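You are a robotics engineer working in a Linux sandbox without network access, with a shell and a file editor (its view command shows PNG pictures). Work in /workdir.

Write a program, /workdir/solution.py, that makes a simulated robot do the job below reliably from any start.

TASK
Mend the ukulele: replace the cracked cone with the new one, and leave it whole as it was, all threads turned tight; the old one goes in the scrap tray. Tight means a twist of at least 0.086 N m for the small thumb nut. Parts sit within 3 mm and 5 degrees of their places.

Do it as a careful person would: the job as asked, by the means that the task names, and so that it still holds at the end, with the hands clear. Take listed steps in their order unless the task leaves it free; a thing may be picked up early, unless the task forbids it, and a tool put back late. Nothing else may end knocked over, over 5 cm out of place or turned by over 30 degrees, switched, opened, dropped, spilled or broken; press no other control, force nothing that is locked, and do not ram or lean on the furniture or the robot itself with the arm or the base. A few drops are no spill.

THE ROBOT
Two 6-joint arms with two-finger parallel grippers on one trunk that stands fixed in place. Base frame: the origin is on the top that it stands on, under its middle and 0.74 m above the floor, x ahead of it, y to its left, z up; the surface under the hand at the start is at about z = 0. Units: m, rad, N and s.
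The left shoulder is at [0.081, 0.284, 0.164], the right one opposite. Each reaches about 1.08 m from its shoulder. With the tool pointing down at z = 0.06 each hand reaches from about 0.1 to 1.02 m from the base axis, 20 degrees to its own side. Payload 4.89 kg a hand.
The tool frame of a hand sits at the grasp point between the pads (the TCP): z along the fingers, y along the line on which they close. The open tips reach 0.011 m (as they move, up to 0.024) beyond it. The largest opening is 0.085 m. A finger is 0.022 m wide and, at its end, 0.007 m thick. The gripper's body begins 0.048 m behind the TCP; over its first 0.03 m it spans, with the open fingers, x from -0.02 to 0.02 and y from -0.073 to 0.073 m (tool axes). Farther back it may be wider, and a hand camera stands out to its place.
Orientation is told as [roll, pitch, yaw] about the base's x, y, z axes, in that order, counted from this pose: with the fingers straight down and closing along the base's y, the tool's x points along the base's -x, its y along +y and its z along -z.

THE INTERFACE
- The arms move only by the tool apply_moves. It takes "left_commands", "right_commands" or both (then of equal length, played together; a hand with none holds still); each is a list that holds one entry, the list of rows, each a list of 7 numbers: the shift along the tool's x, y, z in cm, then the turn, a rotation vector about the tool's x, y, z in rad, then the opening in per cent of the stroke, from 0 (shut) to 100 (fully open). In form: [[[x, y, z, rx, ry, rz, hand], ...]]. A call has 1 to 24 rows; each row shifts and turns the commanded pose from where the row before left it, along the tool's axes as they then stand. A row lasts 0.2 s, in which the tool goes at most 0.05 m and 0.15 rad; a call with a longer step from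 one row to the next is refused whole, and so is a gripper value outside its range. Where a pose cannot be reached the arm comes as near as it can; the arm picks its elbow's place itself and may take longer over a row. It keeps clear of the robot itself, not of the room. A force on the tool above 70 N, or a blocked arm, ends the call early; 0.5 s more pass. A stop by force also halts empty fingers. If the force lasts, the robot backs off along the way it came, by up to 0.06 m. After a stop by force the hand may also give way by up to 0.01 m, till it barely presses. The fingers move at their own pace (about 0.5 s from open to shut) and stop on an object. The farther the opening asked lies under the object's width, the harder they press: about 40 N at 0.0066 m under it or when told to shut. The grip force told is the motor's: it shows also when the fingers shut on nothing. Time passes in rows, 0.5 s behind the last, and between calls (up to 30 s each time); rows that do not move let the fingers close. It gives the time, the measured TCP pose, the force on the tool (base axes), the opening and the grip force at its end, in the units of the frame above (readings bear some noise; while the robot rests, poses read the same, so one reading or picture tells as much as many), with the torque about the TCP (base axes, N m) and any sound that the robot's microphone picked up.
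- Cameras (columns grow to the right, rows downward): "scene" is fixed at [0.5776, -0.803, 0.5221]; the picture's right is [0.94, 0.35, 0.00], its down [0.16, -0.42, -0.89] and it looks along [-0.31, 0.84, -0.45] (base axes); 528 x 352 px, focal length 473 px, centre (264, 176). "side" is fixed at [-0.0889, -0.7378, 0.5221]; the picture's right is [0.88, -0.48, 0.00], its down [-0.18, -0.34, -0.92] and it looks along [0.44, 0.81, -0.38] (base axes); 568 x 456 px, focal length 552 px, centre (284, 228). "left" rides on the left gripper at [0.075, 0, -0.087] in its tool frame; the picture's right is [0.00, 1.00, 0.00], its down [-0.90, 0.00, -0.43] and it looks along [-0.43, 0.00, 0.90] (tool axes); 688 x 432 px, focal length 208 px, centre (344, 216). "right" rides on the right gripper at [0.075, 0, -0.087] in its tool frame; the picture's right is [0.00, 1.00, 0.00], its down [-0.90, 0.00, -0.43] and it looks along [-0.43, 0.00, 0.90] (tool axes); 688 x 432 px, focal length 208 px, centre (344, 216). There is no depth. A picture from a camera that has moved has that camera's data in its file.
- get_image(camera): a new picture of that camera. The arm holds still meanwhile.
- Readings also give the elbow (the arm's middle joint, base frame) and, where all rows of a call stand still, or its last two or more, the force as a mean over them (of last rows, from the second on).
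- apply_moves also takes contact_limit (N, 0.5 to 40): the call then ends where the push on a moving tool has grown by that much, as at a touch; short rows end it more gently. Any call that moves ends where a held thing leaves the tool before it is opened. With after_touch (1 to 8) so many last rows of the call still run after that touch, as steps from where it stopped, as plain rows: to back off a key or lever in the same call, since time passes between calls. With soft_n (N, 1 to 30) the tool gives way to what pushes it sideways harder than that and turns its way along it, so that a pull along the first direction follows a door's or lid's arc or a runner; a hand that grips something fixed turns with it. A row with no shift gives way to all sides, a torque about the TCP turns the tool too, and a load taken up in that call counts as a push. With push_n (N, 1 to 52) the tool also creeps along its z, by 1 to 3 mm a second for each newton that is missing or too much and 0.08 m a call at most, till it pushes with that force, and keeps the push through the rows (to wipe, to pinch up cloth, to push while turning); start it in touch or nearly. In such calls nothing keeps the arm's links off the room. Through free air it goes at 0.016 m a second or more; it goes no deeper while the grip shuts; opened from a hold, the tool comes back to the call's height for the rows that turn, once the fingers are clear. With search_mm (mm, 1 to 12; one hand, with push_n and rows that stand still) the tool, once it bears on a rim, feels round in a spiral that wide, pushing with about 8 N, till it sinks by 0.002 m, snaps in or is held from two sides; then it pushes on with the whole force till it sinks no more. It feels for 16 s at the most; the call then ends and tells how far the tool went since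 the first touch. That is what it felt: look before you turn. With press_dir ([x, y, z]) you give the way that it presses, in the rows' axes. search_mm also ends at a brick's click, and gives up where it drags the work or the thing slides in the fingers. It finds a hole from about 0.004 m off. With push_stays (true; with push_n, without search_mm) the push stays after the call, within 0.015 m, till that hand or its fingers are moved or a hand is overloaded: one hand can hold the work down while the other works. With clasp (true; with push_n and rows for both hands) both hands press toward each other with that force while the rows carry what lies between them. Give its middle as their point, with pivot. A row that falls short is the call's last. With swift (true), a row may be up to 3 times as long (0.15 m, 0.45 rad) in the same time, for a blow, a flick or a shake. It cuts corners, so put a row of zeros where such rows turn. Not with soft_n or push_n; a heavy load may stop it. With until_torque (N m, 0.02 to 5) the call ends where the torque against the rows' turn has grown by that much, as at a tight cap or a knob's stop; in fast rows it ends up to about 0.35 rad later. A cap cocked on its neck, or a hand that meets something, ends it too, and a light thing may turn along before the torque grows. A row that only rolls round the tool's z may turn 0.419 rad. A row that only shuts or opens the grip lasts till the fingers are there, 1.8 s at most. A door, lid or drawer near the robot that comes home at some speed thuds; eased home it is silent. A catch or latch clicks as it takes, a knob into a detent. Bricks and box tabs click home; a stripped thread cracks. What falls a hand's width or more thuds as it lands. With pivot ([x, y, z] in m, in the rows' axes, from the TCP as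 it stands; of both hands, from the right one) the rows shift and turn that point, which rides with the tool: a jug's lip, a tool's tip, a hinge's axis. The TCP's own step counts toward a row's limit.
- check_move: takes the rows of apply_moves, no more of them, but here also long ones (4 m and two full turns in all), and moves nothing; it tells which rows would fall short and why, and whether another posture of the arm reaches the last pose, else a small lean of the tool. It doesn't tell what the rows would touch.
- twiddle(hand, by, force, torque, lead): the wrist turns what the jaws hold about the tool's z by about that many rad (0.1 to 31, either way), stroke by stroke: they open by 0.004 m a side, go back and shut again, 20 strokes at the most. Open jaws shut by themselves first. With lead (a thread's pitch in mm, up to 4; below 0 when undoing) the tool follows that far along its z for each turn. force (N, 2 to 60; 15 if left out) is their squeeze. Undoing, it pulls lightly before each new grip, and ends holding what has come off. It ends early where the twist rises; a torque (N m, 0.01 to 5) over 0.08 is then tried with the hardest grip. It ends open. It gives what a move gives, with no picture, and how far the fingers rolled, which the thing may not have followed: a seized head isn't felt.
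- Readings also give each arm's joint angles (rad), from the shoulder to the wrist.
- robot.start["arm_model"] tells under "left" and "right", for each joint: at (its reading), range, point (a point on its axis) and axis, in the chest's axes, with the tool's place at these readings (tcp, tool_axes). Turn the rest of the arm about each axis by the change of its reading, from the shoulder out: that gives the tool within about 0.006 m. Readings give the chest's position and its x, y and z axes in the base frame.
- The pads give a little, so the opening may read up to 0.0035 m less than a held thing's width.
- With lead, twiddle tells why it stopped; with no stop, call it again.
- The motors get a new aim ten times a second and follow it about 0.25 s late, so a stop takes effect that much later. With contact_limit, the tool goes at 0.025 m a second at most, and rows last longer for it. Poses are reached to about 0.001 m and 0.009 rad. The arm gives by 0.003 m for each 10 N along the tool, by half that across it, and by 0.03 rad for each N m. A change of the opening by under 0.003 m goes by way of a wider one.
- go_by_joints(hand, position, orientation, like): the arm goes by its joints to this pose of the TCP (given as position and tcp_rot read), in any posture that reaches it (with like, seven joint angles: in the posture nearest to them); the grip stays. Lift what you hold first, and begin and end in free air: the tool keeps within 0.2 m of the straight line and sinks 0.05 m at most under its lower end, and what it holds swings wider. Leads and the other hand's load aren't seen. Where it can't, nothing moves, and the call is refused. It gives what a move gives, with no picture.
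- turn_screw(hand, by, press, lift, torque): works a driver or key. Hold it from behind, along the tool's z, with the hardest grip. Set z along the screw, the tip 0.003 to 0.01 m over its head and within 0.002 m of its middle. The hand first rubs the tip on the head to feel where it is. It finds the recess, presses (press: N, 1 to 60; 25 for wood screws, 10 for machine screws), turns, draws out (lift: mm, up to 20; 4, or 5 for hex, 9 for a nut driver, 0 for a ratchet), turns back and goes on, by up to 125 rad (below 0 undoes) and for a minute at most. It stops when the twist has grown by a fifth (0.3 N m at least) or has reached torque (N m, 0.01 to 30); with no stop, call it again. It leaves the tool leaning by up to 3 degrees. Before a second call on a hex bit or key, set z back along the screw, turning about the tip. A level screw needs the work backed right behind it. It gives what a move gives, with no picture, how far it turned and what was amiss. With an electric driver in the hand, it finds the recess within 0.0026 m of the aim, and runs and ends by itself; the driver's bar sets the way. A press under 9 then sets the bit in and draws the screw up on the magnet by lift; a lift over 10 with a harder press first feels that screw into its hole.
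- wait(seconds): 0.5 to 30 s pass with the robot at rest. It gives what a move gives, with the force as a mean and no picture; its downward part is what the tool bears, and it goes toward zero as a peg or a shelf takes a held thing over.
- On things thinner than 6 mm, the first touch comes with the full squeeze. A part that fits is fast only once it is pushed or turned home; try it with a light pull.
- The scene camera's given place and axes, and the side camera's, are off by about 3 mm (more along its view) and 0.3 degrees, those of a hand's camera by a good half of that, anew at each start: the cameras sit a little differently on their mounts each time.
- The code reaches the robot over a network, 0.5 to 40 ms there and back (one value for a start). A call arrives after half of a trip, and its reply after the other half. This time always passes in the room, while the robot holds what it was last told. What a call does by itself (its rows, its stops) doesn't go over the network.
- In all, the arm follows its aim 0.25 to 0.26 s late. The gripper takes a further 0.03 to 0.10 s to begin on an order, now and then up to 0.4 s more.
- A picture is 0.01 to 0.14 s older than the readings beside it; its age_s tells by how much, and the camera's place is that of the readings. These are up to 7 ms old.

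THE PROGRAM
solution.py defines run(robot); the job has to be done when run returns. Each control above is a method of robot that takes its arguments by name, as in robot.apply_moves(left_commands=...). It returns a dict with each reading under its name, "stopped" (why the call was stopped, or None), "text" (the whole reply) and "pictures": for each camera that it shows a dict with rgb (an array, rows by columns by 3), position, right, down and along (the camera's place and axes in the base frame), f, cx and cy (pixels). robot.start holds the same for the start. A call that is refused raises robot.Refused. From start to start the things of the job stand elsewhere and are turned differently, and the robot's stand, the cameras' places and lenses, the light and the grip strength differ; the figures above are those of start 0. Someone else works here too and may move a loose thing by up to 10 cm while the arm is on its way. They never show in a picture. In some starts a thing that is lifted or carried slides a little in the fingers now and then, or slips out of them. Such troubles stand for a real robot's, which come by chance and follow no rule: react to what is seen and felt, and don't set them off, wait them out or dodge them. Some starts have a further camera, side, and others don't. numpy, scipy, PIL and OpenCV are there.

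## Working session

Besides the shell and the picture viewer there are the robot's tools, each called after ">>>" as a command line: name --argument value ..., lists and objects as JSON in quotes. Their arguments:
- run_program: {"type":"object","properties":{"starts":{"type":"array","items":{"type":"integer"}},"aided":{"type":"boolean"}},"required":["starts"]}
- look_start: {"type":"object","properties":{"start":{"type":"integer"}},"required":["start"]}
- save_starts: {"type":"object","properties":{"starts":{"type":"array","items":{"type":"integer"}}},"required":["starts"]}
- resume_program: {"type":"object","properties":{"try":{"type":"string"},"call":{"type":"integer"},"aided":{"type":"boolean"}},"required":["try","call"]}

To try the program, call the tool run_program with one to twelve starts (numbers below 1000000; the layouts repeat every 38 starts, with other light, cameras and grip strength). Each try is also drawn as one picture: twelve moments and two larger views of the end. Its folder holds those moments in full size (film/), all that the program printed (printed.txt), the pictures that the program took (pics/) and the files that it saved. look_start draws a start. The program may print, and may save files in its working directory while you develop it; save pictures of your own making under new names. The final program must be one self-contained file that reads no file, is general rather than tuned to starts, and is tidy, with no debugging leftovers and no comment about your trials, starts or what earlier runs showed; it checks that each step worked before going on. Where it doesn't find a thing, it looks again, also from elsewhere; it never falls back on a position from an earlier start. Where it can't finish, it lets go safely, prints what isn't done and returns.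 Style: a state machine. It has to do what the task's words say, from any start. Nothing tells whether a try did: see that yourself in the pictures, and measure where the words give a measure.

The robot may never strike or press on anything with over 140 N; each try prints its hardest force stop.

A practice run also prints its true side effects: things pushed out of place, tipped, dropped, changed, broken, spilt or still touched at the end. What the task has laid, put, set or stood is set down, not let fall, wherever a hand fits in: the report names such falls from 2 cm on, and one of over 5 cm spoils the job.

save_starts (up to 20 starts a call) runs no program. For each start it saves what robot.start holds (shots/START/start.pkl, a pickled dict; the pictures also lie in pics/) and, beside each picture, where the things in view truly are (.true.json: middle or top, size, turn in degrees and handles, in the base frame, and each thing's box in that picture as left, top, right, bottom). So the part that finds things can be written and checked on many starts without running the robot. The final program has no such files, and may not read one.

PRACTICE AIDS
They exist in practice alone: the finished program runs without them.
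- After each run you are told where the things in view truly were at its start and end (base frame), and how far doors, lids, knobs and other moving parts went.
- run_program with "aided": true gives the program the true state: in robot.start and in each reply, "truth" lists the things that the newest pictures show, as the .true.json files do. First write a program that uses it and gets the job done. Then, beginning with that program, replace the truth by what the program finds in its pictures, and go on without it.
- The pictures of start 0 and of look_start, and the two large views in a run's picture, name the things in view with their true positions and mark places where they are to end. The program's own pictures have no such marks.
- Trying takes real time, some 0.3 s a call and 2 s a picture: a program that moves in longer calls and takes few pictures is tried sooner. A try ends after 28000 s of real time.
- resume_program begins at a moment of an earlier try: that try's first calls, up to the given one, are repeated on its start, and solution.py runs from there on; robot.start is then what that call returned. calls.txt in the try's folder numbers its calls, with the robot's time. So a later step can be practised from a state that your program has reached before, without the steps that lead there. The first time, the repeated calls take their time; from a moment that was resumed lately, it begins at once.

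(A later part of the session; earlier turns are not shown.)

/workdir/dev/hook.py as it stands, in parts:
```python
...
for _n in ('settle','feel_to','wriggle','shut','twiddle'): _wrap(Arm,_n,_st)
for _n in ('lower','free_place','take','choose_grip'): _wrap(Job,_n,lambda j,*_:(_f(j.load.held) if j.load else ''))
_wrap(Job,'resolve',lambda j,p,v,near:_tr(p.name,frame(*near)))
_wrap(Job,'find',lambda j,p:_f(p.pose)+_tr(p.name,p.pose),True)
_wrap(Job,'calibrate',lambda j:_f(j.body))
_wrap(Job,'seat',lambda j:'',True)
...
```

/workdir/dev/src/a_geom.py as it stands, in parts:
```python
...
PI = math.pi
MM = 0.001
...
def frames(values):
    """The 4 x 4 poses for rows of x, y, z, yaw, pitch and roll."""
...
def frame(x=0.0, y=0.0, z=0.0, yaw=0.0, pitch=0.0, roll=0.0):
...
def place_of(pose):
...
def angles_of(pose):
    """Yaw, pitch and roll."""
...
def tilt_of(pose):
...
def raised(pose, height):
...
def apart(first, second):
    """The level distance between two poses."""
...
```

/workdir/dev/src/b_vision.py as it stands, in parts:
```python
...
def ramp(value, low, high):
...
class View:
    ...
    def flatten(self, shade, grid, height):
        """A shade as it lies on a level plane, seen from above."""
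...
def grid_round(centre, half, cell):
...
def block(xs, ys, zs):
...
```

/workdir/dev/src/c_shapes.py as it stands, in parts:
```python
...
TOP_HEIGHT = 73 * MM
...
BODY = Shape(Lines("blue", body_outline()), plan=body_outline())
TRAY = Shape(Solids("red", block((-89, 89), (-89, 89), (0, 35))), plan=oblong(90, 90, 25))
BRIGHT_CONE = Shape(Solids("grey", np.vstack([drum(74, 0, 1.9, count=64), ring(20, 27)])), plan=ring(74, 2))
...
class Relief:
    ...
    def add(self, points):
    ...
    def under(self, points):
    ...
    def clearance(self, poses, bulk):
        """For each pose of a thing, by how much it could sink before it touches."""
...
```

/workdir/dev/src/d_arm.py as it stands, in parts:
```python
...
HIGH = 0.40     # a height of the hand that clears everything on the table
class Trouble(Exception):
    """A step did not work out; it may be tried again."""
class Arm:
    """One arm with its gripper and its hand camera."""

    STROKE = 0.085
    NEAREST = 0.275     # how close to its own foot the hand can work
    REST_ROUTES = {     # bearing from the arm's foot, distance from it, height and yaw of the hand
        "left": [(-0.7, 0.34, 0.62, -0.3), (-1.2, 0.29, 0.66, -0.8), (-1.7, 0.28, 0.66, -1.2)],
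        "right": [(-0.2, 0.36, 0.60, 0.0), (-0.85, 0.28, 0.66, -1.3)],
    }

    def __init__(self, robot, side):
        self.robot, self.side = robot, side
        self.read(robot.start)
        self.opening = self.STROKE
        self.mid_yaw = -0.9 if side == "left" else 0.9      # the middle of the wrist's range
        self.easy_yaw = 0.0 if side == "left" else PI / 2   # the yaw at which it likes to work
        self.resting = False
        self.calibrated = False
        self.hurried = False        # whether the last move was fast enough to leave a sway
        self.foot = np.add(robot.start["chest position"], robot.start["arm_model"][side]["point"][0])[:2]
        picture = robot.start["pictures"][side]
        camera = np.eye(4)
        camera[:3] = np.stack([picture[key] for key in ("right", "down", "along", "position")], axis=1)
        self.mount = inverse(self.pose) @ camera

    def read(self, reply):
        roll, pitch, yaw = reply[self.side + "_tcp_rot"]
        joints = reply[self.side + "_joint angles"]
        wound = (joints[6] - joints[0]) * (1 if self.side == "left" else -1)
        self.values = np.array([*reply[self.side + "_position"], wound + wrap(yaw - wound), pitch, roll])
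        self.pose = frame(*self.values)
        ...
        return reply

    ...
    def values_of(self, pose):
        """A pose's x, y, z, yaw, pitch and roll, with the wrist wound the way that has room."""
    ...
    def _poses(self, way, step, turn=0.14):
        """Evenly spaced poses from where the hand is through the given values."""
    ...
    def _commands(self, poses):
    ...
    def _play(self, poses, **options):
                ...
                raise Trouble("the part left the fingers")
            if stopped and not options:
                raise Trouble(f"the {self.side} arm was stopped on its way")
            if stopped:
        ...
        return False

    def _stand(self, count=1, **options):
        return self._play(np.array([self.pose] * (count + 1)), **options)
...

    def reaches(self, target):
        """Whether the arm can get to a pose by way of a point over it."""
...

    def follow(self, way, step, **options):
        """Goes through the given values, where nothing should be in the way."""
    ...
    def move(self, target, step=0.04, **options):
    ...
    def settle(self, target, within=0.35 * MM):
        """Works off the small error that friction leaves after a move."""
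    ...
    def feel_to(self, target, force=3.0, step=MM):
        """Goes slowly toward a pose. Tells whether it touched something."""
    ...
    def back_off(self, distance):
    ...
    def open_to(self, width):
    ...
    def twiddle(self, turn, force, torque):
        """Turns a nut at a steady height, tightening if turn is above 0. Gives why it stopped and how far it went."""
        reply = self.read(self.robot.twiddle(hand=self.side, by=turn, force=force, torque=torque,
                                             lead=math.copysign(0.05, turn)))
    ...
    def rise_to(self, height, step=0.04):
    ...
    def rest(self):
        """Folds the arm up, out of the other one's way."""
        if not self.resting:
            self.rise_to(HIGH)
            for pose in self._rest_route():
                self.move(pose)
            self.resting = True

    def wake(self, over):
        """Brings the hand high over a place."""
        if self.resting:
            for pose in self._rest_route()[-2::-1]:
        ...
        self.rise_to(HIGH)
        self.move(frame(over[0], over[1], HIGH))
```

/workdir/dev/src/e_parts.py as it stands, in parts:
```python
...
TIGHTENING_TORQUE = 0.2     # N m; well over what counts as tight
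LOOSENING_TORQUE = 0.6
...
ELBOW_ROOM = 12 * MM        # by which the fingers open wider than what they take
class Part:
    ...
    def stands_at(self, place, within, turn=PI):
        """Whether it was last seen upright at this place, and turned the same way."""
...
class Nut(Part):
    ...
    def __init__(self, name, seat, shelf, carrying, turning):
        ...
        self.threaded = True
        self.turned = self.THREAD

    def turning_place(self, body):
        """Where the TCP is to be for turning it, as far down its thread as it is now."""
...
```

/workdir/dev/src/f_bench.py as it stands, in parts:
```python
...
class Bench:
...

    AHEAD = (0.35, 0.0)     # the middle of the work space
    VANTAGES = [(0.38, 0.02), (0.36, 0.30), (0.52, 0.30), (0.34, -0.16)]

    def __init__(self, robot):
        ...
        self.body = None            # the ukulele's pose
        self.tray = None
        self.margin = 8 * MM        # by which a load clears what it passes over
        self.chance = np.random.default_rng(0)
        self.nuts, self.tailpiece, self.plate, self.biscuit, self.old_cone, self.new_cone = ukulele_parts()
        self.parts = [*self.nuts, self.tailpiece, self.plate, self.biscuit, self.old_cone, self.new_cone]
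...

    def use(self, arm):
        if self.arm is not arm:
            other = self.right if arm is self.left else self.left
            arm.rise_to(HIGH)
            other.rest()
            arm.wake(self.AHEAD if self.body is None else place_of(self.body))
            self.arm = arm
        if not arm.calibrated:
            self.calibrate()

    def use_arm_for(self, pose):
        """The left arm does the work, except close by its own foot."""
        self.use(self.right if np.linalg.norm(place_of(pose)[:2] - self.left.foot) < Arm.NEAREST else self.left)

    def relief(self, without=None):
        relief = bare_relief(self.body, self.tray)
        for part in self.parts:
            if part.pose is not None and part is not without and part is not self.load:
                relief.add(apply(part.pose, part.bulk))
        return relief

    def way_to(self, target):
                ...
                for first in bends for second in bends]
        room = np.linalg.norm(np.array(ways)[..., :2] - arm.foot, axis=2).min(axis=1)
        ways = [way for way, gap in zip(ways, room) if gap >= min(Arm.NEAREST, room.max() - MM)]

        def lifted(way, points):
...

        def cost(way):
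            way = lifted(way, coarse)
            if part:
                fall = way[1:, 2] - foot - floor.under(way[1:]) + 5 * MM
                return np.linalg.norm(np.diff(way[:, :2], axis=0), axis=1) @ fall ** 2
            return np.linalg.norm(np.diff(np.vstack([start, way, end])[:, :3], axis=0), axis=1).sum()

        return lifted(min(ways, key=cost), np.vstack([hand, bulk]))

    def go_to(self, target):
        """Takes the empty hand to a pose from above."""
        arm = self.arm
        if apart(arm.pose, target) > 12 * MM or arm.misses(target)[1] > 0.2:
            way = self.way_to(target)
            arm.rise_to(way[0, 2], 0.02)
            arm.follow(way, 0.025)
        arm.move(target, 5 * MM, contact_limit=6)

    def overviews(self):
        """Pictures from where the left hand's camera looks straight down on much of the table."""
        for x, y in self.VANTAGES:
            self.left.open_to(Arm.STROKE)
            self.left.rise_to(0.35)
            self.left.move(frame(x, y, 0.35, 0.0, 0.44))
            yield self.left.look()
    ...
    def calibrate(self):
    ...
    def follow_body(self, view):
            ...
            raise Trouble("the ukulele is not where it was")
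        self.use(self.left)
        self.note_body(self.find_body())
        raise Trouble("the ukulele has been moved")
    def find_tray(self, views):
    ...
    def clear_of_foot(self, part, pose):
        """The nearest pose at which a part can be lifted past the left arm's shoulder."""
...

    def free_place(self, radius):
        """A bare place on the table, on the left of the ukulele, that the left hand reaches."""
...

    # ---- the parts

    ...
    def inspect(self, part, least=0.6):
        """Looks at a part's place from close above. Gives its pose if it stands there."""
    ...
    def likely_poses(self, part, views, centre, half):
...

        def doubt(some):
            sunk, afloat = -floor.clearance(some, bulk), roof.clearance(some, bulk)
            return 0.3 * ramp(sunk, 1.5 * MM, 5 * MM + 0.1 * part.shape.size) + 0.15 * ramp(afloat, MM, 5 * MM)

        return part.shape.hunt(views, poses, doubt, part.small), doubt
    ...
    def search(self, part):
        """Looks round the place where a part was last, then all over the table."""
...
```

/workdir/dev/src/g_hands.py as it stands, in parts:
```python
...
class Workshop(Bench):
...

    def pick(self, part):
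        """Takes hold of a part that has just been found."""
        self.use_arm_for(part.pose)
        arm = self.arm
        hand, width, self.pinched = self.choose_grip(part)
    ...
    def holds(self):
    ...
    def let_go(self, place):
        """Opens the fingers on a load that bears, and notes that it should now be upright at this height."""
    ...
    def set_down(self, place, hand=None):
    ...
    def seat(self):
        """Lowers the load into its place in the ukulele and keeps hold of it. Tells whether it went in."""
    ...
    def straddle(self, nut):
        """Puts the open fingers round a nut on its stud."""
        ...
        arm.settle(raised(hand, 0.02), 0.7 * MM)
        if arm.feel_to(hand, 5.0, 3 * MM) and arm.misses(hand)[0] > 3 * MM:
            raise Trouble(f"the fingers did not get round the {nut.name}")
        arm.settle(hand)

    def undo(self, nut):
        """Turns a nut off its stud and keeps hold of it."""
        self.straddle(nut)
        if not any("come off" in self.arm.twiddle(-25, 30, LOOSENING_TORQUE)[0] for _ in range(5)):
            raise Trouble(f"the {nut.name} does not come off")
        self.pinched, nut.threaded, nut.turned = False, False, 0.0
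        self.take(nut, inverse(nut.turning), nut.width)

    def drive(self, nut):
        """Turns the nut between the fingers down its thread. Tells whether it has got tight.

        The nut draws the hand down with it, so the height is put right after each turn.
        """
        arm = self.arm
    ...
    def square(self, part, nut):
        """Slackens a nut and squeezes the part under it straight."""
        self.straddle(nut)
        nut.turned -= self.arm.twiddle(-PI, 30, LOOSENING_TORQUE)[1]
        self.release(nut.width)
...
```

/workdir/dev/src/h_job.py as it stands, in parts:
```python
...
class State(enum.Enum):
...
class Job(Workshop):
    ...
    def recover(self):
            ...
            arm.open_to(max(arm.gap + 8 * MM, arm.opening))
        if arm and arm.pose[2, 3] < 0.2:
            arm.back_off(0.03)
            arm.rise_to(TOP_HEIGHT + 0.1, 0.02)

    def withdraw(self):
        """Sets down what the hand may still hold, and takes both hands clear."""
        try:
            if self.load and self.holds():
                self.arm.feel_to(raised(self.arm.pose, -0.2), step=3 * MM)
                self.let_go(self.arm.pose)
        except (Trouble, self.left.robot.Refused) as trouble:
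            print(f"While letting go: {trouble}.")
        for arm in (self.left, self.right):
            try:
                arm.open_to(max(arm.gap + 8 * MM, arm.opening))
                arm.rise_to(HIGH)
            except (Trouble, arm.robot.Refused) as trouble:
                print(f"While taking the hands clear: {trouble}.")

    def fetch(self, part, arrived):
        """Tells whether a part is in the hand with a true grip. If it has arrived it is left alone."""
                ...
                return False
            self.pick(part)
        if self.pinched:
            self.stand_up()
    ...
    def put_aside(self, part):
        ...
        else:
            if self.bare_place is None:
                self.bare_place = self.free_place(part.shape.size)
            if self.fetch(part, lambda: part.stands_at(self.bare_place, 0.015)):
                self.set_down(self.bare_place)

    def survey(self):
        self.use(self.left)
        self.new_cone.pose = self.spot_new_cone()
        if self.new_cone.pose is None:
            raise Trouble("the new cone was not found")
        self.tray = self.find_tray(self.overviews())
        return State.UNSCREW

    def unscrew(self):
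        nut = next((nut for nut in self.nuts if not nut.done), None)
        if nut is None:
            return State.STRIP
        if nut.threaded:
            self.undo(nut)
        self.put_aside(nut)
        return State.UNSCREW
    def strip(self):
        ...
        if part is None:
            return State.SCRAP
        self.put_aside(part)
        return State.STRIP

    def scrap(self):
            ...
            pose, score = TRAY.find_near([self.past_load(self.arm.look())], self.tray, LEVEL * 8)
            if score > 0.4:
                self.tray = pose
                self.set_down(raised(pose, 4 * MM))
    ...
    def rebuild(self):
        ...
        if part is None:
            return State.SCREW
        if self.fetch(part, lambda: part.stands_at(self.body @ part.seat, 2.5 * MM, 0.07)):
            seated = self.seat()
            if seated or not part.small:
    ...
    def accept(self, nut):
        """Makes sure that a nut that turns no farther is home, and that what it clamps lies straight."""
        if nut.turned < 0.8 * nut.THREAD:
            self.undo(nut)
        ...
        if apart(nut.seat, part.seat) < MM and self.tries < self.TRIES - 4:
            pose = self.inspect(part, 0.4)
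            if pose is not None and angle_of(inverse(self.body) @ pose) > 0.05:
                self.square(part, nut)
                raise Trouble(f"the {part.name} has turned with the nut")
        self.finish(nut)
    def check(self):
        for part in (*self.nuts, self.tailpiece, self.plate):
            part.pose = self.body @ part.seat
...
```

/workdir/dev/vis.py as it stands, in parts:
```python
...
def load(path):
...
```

```bash
cd /workdir; cp -r dev/src dev/src_v3; cat > dev/ed.py <<'E'
def sub(f,a,b,n=1):
    p='/workdir/dev/src/'+f;s=open(p).read();assert s.count(a)==n,(f,a,s.count(a));open(p,'w').write(s.replace(a,b))
def cut(f,a,b,new):
    p='/workdir/dev/src/'+f;s=open(p).read();assert s.count(a)==1,(f,a,s.count(a));i=s.index(a);j=s.index(b,i+1) if b else len(s);open(p,'w').write(s[:i]+new+s[j:])
E
python - <<'E'
exec(open('dev/ed.py').read())
sub('c_shapes.py','block((-89, 89), (-89, 89), (0, 35))','block((-88.5, 88.5), (-88.5, 88.5), (0, 35))')
# ---- arm
sub('d_arm.py','''    NEAREST = 0.275     # how close to its own foot the hand can work
''','''    UPPER, FORE, ASIDE, AHEAD, TOOL = 0.425, 0.392, 0.134, 0.1, 0.242   # the links, from the shoulder to the TCP
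    NEAREST = 0.255     # how close to its own foot the hand can work
''')
sub('d_arm.py','''        self.mid_yaw = -0.9 if side == "left" else 0.9      # the middle of the wrist's range
''','''        self.sign = 1 if side == "left" else -1
        self.mid_yaw = -0.9 * self.sign                     # the middle of the wrist's range
''')
sub('d_arm.py','''        self.foot = np.add(robot.start["chest position"], robot.start["arm_model"][side]["point"][0])[:2]
''','''        self.wall = np.inf          # the y up to which the room is free
        *self.foot, self.shoulder_height = np.add(robot.start["chest position"], robot.start["arm_model"][side]["point"][0])
''')
sub('d_arm.py','* (1 if self.side == "left" else -1)','* self.sign')
sub('d_arm.py','''            if stopped and not options:
''','''            if stopped and "blocked" in stopped:
                self._retrace(lot)
                raise Trouble(f"the {self.side} arm has met something")
            if stopped and not options:
''')
sub('d_arm.py','''    def _stand(self''','''    def _retrace(self, poses):
        """Goes a little way back from what has blocked the arm, and keeps farther from the wall."""
        back = self.values_of(poses[0]) - self.values
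        share = 0.03 / max(np.linalg.norm(back[:3]), 0.03)
        self.read(self.robot.apply_moves(**self._commands(self._poses([self.values + share * back], 0.01))))
        self.wall -= 0.015

    def _stand(self''')
cut('d_arm.py','    def reaches(self','    def follow(self','''    def room(self, hands):
        """For poses of the hand: by how much the arm stays within its reach and off the wall."""
        wrists = place_of(hands) + self.TOOL * hands[..., :3, 2] - [*self.foot, self.shoulder_height]
        far = np.maximum(np.linalg.norm(wrists[..., :2], axis=-1), self.ASIDE)
        bearing = np.arctan2(wrists[..., 1], wrists[..., 0]) + self.sign * np.arcsin(self.ASIDE / far)
        out, up = np.sqrt(far ** 2 - self.ASIDE ** 2) - self.AHEAD, wrists[..., 2]
        span = np.hypot(out, up)
        bend = np.arccos(np.clip((self.UPPER ** 2 + span ** 2 - self.FORE ** 2) / (2 * self.UPPER * span), -1, 1))
        elbow = self.UPPER * np.cos(np.arctan2(up, out) + bend)
        leftmost = self.foot[1] + np.maximum(out * np.sin(bearing), elbow * np.sin(bearing))
        return np.min([far - self.NEAREST, self.UPPER + self.FORE - 0.005 - span, self.wall - 0.065 - leftmost], axis=0)

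    def room_over(self, places):
        """The least room that the arm has while it works on things at these places on the table."""
        hands = np.tile(np.eye(4), places.shape[:-1] + (3, 1, 1))
        hands[..., :2, 3], hands[..., 2, 3] = places[..., None, :2], (0.04, 0.1, 0.16)
        return self.room(hands).min(axis=-1)

    def reaches(self, target):
        """Whether the arm can get to a pose by way of a point over it."""
        if self.room(target) < -0.012:
            return False
        poses = self._poses([self.values_of(raised(target, 0.03)), self.values_of(target)], 0.1, 0.45)
        return not any("fall short" in key for key in self.robot.check_move(**self._commands(poses)))

''')
sub('d_arm.py','''        """Turns a nut at a steady height, tightening if turn is above 0. Gives why it stopped and how far it went."""
''','''        """Turns a nut between open fingers, tightening if turn is above 0. Gives why it stopped and how far it went."""
''')
sub('d_arm.py','''        if not self.resting:
            self.rise_to(HIGH)
''','''        if not self.resting:
            self.rise_to(HIGH)
''')
sub('d_arm.py','''    def wake(self, over):
        """Brings the hand high over a place."""
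''','''    def wake(self, pose):
        """Brings the hand from its rest, or from the start, to a high pose."""
''')
sub('d_arm.py','self.move(frame(over[0], over[1], HIGH))','self.move(pose)')
# ---- bench
sub('f_bench.py','''    AHEAD = (0.35, 0.0)     # the middle of the work space
''','''    HOME = frame(0.35, 0.0, HIGH)               # high over the middle of the work space
    GRID = grid_round((0.35, 0.35), 0.5, 5 * MM)    # the table on the left of the ukulele
''')
sub('f_bench.py','''        self.tray = None
''','''        self.tray = None
        self.bare = None            # where the table is bare, on the grid
        self.shunned = np.zeros(self.GRID.shape[:2])    # how often a part could not be laid there
''')
cut('f_bench.py','    def use(self, arm):','    def relief(self','''    def use(self, arm):
        if self.arm is not arm:
            self.come_up()
            arm.rise_to(HIGH)
            (self.right if arm is self.left else self.left).rest()
            arm.wake(self.HOME)
            self.arm = arm
        if not arm.calibrated:
            self.calibrate()

    def use_arm_for(self, *poses):
        """The left arm does the work, except where only the right one has room."""
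        left, right = (arm.room_over(place_of(np.array(poses))).min() for arm in (self.left, self.right))
        self.use(self.left if left > -5 * MM or left > right else self.right)

    def come_up(self):
        """Takes the hand that is at work, if any, high over the table."""
        if self.body is not None and self.arm.pose[2, 3] < 0.3:
            self.go_to(self.HOME)

''')
sub('f_bench.py','''        room = np.linalg.norm(np.array(ways)[..., :2] - arm.foot, axis=2).min(axis=1)
        ways = [way for way, gap in zip(ways, room) if gap >= min(Arm.NEAREST, room.max() - MM)]
''','')
cut('f_bench.py','        def cost(way):','        return lifted(min(','''        def cost(way):
            way = lifted(way, coarse)
            cramped = 100 * np.maximum(-arm.room(frames(way)) - 5 * MM, 0).max()
            if part:
                fall = way[1:, 2] - foot - floor.under(way[1:]) + 5 * MM
                return cramped + np.linalg.norm(np.diff(way[:, :2], axis=0), axis=1) @ fall ** 2
            return cramped + np.linalg.norm(np.diff(np.vstack([start, way, end])[:, :3], axis=0), axis=1).sum()

''')
sub('f_bench.py','''        for x, y in self.VANTAGES:
            self.left.open_to(Arm.STROKE)
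            self.left.rise_to(0.35)
''','''        for x, y in self.VANTAGES:
            self.come_up()
            self.left.open_to(Arm.STROKE)
''')
cut('f_bench.py','    def free_place(self','    # ---- the parts','''    def map_table(self):
        """Notes where the table is bare, and where it ends on the left: a wall may stand there."""
        self.use(self.left)
        bare = np.any([view.flatten("wood", self.GRID, 0.0) * view.flatten("seen", self.GRID, 0.0) > 0.5
                       for view in self.overviews()], axis=0)
        wide = bare.sum(axis=0) > 15
        if not wide.any():
            raise Trouble("the table was not seen")
        self.bare = cv2.morphologyEx(bare.astype(np.uint8), cv2.MORPH_CLOSE, np.ones((3, 3)))
        self.left.wall = min(self.left.wall, self.GRID[0, wide, 1].max())

    def free_place(self, part):
        """A bare place on the table, on the left of the ukulele, at which a hand can lay a part."""
        grid, cone = self.GRID, self.new_cone
        clear = cv2.distanceTransform(self.bare, cv2.DIST_L2, 5) * 5 * MM
        for pose in (cone.pose, self.clear_of_foot(cone, cone.pose)):
            clear = np.minimum(clear, np.linalg.norm(grid - place_of(pose)[:2], axis=2) - cone.shape.size)
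        clear = np.minimum(clear, np.linalg.norm(grid - self.left.foot, axis=2) - 0.125) - part.shape.size
        arms = [self.arm] if self.load else [self.left, self.right]
        room = np.array([arm.room_over(grid) for arm in arms])
        handy = np.where(room > 0, 0.1 * np.minimum(room, 0.05) - 0.012 * np.arange(len(arms))[:, None, None], -1).max(0)
        merit = np.minimum(clear, 0.03) + handy - 0.04 * np.linalg.norm(grid - place_of(self.body)[:2], axis=2)
        merit = np.where((clear > 0) & (grid[..., 1] > self.body[1, 3] + 0.15), merit - 0.05 * self.shunned, -1)
        if merit.max() < -0.5:
            raise Trouble("there is no free place on the table")
        place = grid[np.unravel_index(merit.argmax(), merit.shape)]
        self.shunned += np.linalg.norm(grid - place, axis=2) < 0.04
        return frame(*place, 0.0, angles_of(self.body)[0])

''')
sub('f_bench.py','''        def doubt(some):
            sunk, afloat = -floor.clearance(some, bulk), roof.clearance(some, bulk)
            return 0.3 * ramp(sunk, 1.5 * MM, 5 * MM + 0.1 * part.shape.size) + 0.15 * ramp(afloat, MM, 5 * MM)
''','''        twins = [place_of(other.pose @ other.shape.centre) for other in self.parts
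                 if other.shape is part.shape and other is not part]

        def doubt(some):
            sunk, afloat = -floor.clearance(some, bulk), roof.clearance(some, bulk)
            taken = sum(np.linalg.norm(place_of(some @ part.shape.centre) - twin, axis=1) < 0.011 for twin in twins)
            return taken + 0.3 * ramp(sunk, 1.5 * MM, 5 * MM + 0.1 * part.shape.size) + 0.15 * ramp(afloat, MM, 5 * MM)
''')
# ---- hands
sub('g_hands.py','''    def pick(self, part):
        """Takes hold of a part that has just been found."""
        self.use_arm_for(part.pose)
''','''    def pick(self, part, *goals):
        """Takes hold of a part that has just been found."""
        self.use_arm_for(part.pose, *goals)
''')
sub('g_hands.py','''> 3 * MM:
            raise Trouble(f"the fingers did not get round the {nut.name}")
        arm.settle(hand)
''','''> 3 * MM:
            nut.astray = True
            raise Trouble(f"the fingers did not get round the {nut.name}")
        arm.settle(hand)

    def turn(self, nut, angle):
        """Turns the nut between the fingers, tightening it if the angle is above 0. Gives why that stopped."""
        force, torque = (15, TIGHTENING_TORQUE) if angle > 0 else (30, LOOSENING_TORQUE)
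        stopped, turned = self.arm.twiddle(angle, force, torque)
        if "nothing" in stopped:
            nut.astray = True
            raise Trouble(f"the {nut.name} is not on its stud")
        nut.turned += math.copysign(turned, angle)
        return stopped
''')
sub('g_hands.py','"come off" in self.arm.twiddle(-25, 30, LOOSENING_TORQUE)[0]','"come off" in self.turn(nut, -25)')
sub('g_hands.py','''        arm = self.arm
        for _ in range(7):
            stopped, turned = arm.twiddle(2 * PI, 15, TIGHTENING_TORQUE)
            nut.turned += turned
            if stopped:
                break
            arm.settle(raised(arm.pose, nut.turning_place(self.body)[2] - arm.pose[2, 3]), 0.2 * MM)
''','''        arm = self.arm
        arm.open_to(nut.width + ELBOW_ROOM)
        for _ in range(8):
            arm.settle(raised(arm.pose, nut.turning_place(self.body)[2] - arm.pose[2, 3]), 0.25 * MM)
            stopped = self.turn(nut, 2 * PI)
            if stopped:
                break
''')
sub('g_hands.py','''        """Turns the nut between the fingers down its thread. Tells whether it has got tight.

        The nut draws the hand down with it, so the height is put right after each turn.
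''','''        """Turns the nut between the fingers down its thread. Tells whether it has got tight.

        The hand's height drifts as it turns, so that is put right before each turn.
''')
sub('g_hands.py','nut.turned -= self.arm.twiddle(-PI, 30, LOOSENING_TORQUE)[1]','self.turn(nut, -PI)')
sub('g_hands.py','''        self.pinched, nut.threaded, nut.turned = False, False, 0.0
''','''        self.pinched, nut.threaded = False, False
''')
sub('e_parts.py','''        self.turned = self.THREAD
''','''        self.turned = self.THREAD
        self.tight = False
''')
# ---- job
sub('h_job.py','''        if arm and arm.pose[2, 3] < 0.2:
            arm.back_off(0.03)
            arm.rise_to(TOP_HEIGHT + 0.1, 0.02)
''','''        if arm and arm.pose[2, 3] < TOP_HEIGHT + 0.06:
            arm.back_off(0.03)
''')
cut('h_job.py','    def withdraw(self):','    def fetch(self','''    def withdraw(self):
        """Sets down what the hand may still hold, and takes it clear."""
        for step in (self.lay_down, self.recover, self.come_up):
            try:
                step()
            except (Trouble, self.left.robot.Refused) as trouble:
                print(f"While letting go: {trouble}.")

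    def lay_down(self):
        if self.load and self.holds():
            self.arm.feel_to(raised(self.arm.pose, -0.2), step=3 * MM)
            self.let_go(self.arm.pose @ self.load.held)

''')
sub('h_job.py','def fetch(self, part, arrived):','def fetch(self, part, arrived, *goals):')
sub('h_job.py','            self.pick(part)\n','            self.pick(part, *goals)\n')
cut('h_job.py','            if self.bare_place is None:','    def survey','''            if self.bare_place is None:
                self.map_table()
            if self.bare_place is None or self.load:
                self.bare_place = self.free_place(part)
            if self.fetch(part, lambda: part.stands_at(self.bare_place, 0.015), self.bare_place):
                self.set_down(self.bare_place)

    def is_threaded(self, nut):
        """Whether a nut is on its stud. One that the fingers have missed there is looked for."""
        if nut.threaded and nut.astray:
            nut.astray = False
            nut.pose = self.search(nut)
            nut.threaded = apart(nut.pose, self.body @ nut.seat) < 2.5 * MM and tilt_of(nut.pose) < 0.2
        return nut.threaded

''')
sub('h_job.py','''        self.use(self.left)
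        self.new_cone.pose = self.spot''','''        self.map_table()
        self.new_cone.pose = self.spot''')
sub('h_job.py','''        if nut.threaded:
            self.undo(nut)
        self.put_aside''','''        if self.is_threaded(nut):
            self.undo(nut)
        self.put_aside''')
cut('h_job.py','            if score > 0.4:\n                self.tray = pose','        return State.SCRAP\n\n    def rebuild','''            if score > 0.25:
                self.tray = pose
                self.set_down(raised(pose, 4 * MM))
            else:
                self.seat()
                self.let_go(self.body @ cone.seat)
                self.use(self.left)
                self.tray = self.find_tray(self.overviews())
''')
cut('h_job.py','        if nut.threaded:\n            self.straddle','        return State.SCREW\n\n    def accept','''        if self.is_threaded(nut):
            self.straddle(nut)
            was_tight, nut.tight = nut.tight, self.drive(nut)
            if was_tight and nut.tight:
                self.accept(nut)
        elif self.fetch(nut, lambda: False):
            if self.seat():
                self.load, nut.pose = None, self.body @ nut.seat
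                nut.threaded, nut.turned, nut.tight = True, 0.0, False
                nut.tight = self.drive(nut)
            else:
                self.set_down(self.body @ nut.shelf)
''')
sub('h_job.py','''        """Makes sure that a nut that turns no farther is home, and that what it clamps lies straight."""
''','''        """Makes sure that a nut that was tight at two tries is home, and that what it clamps lies straight."""
''')
sub('h_job.py','''                self.square(part, nut)
''','''                nut.tight = False
                self.square(part, nut)
''')
cut('h_job.py','        for part in (*self.nuts, self.tailpiece, self.plate):','            pose = self.inspect(part, 0.4)\n            if pose is None or','''        for part in (self.tailpiece, self.plate):
''')
E
sed -i "s/'free_place','take'/'free_place','take'/; s/_wrap(Job,'calibrate',lambda j:_f(j.body))/_wrap(Job,'calibrate',lambda j:_f(j.body));_wrap(Job,'map_table',lambda j:_f(j.left.wall))/" dev/hook.py
dev/mk.sh dev/hook.py; sed -n '/def recover/,/def survey/p' dev/src/h_job.py
```

```text
1795 solution.py
    def recover(self):
        """Takes stock after a trouble: is the load still there, and are the fingers free?"""
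        arm, part = self.arm, self.load
        if part and self.holds():
            self.margin = min(self.margin + 6 * MM, 26 * MM)
            return
        if part:
            self.load, part.astray = None, True
            part.pose = frame(*place_of(arm.pose @ part.held)[:2], 0.0, angles_of(self.body)[0])
            part.pose[2, 3] -= self.relief(part).clearance(part.pose[None], part.bulk)[0]
        elif arm:
            arm.open_to(max(arm.gap + 8 * MM, arm.opening))
        if arm and arm.pose[2, 3] < TOP_HEIGHT + 0.06:
            arm.back_off(0.03)

    def withdraw(self):
        """Sets down what the hand may still hold, and takes it clear."""
        for step in (self.lay_down, self.recover, self.come_up):
            try:
                step()
            except (Trouble, self.left.robot.Refused) as trouble:
                print(f"While letting go: {trouble}.")

    def lay_down(self):
        if self.load and self.holds():
            self.arm.feel_to(raised(self.arm.pose, -0.2), step=3 * MM)
            self.let_go(self.arm.pose @ self.load.held)

    def fetch(self, part, arrived, *goals):
        """Tells whether a part is in the hand with a true grip. If it has arrived it is left alone."""
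        if not self.load:
            self.find(part)
            if arrived():
                self.finish(part)
                return False
            self.pick(part, *goals)
        if self.pinched:
            self.stand_up()
        return self.load is not None

    def put_aside(self, part):
        if part.small:
            if self.fetch(part, lambda: part.stands_at(self.body @ part.shelf, 6 * MM, 0.3)):
                self.set_down(self.body @ part.shelf)
        else:
            if self.bare_place is None:
                self.map_table()
            if self.bare_place is None or self.load:
                self.bare_place = self.free_place(part)
            if self.fetch(part, lambda: part.stands_at(self.bare_place, 0.015), self.bare_place):
                self.set_down(self.bare_place)

    def is_threaded(self, nut):
        """Whether a nut is on its stud. One that the fingers have missed there is looked for."""
        if nut.threaded and nut.astray:
            nut.astray = False
            nut.pose = self.search(nut)
            nut.threaded = apart(nut.pose, self.body @ nut.seat) < 2.5 * MM and tilt_of(nut.pose) < 0.2
        return nut.threaded

    def survey(self):
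```

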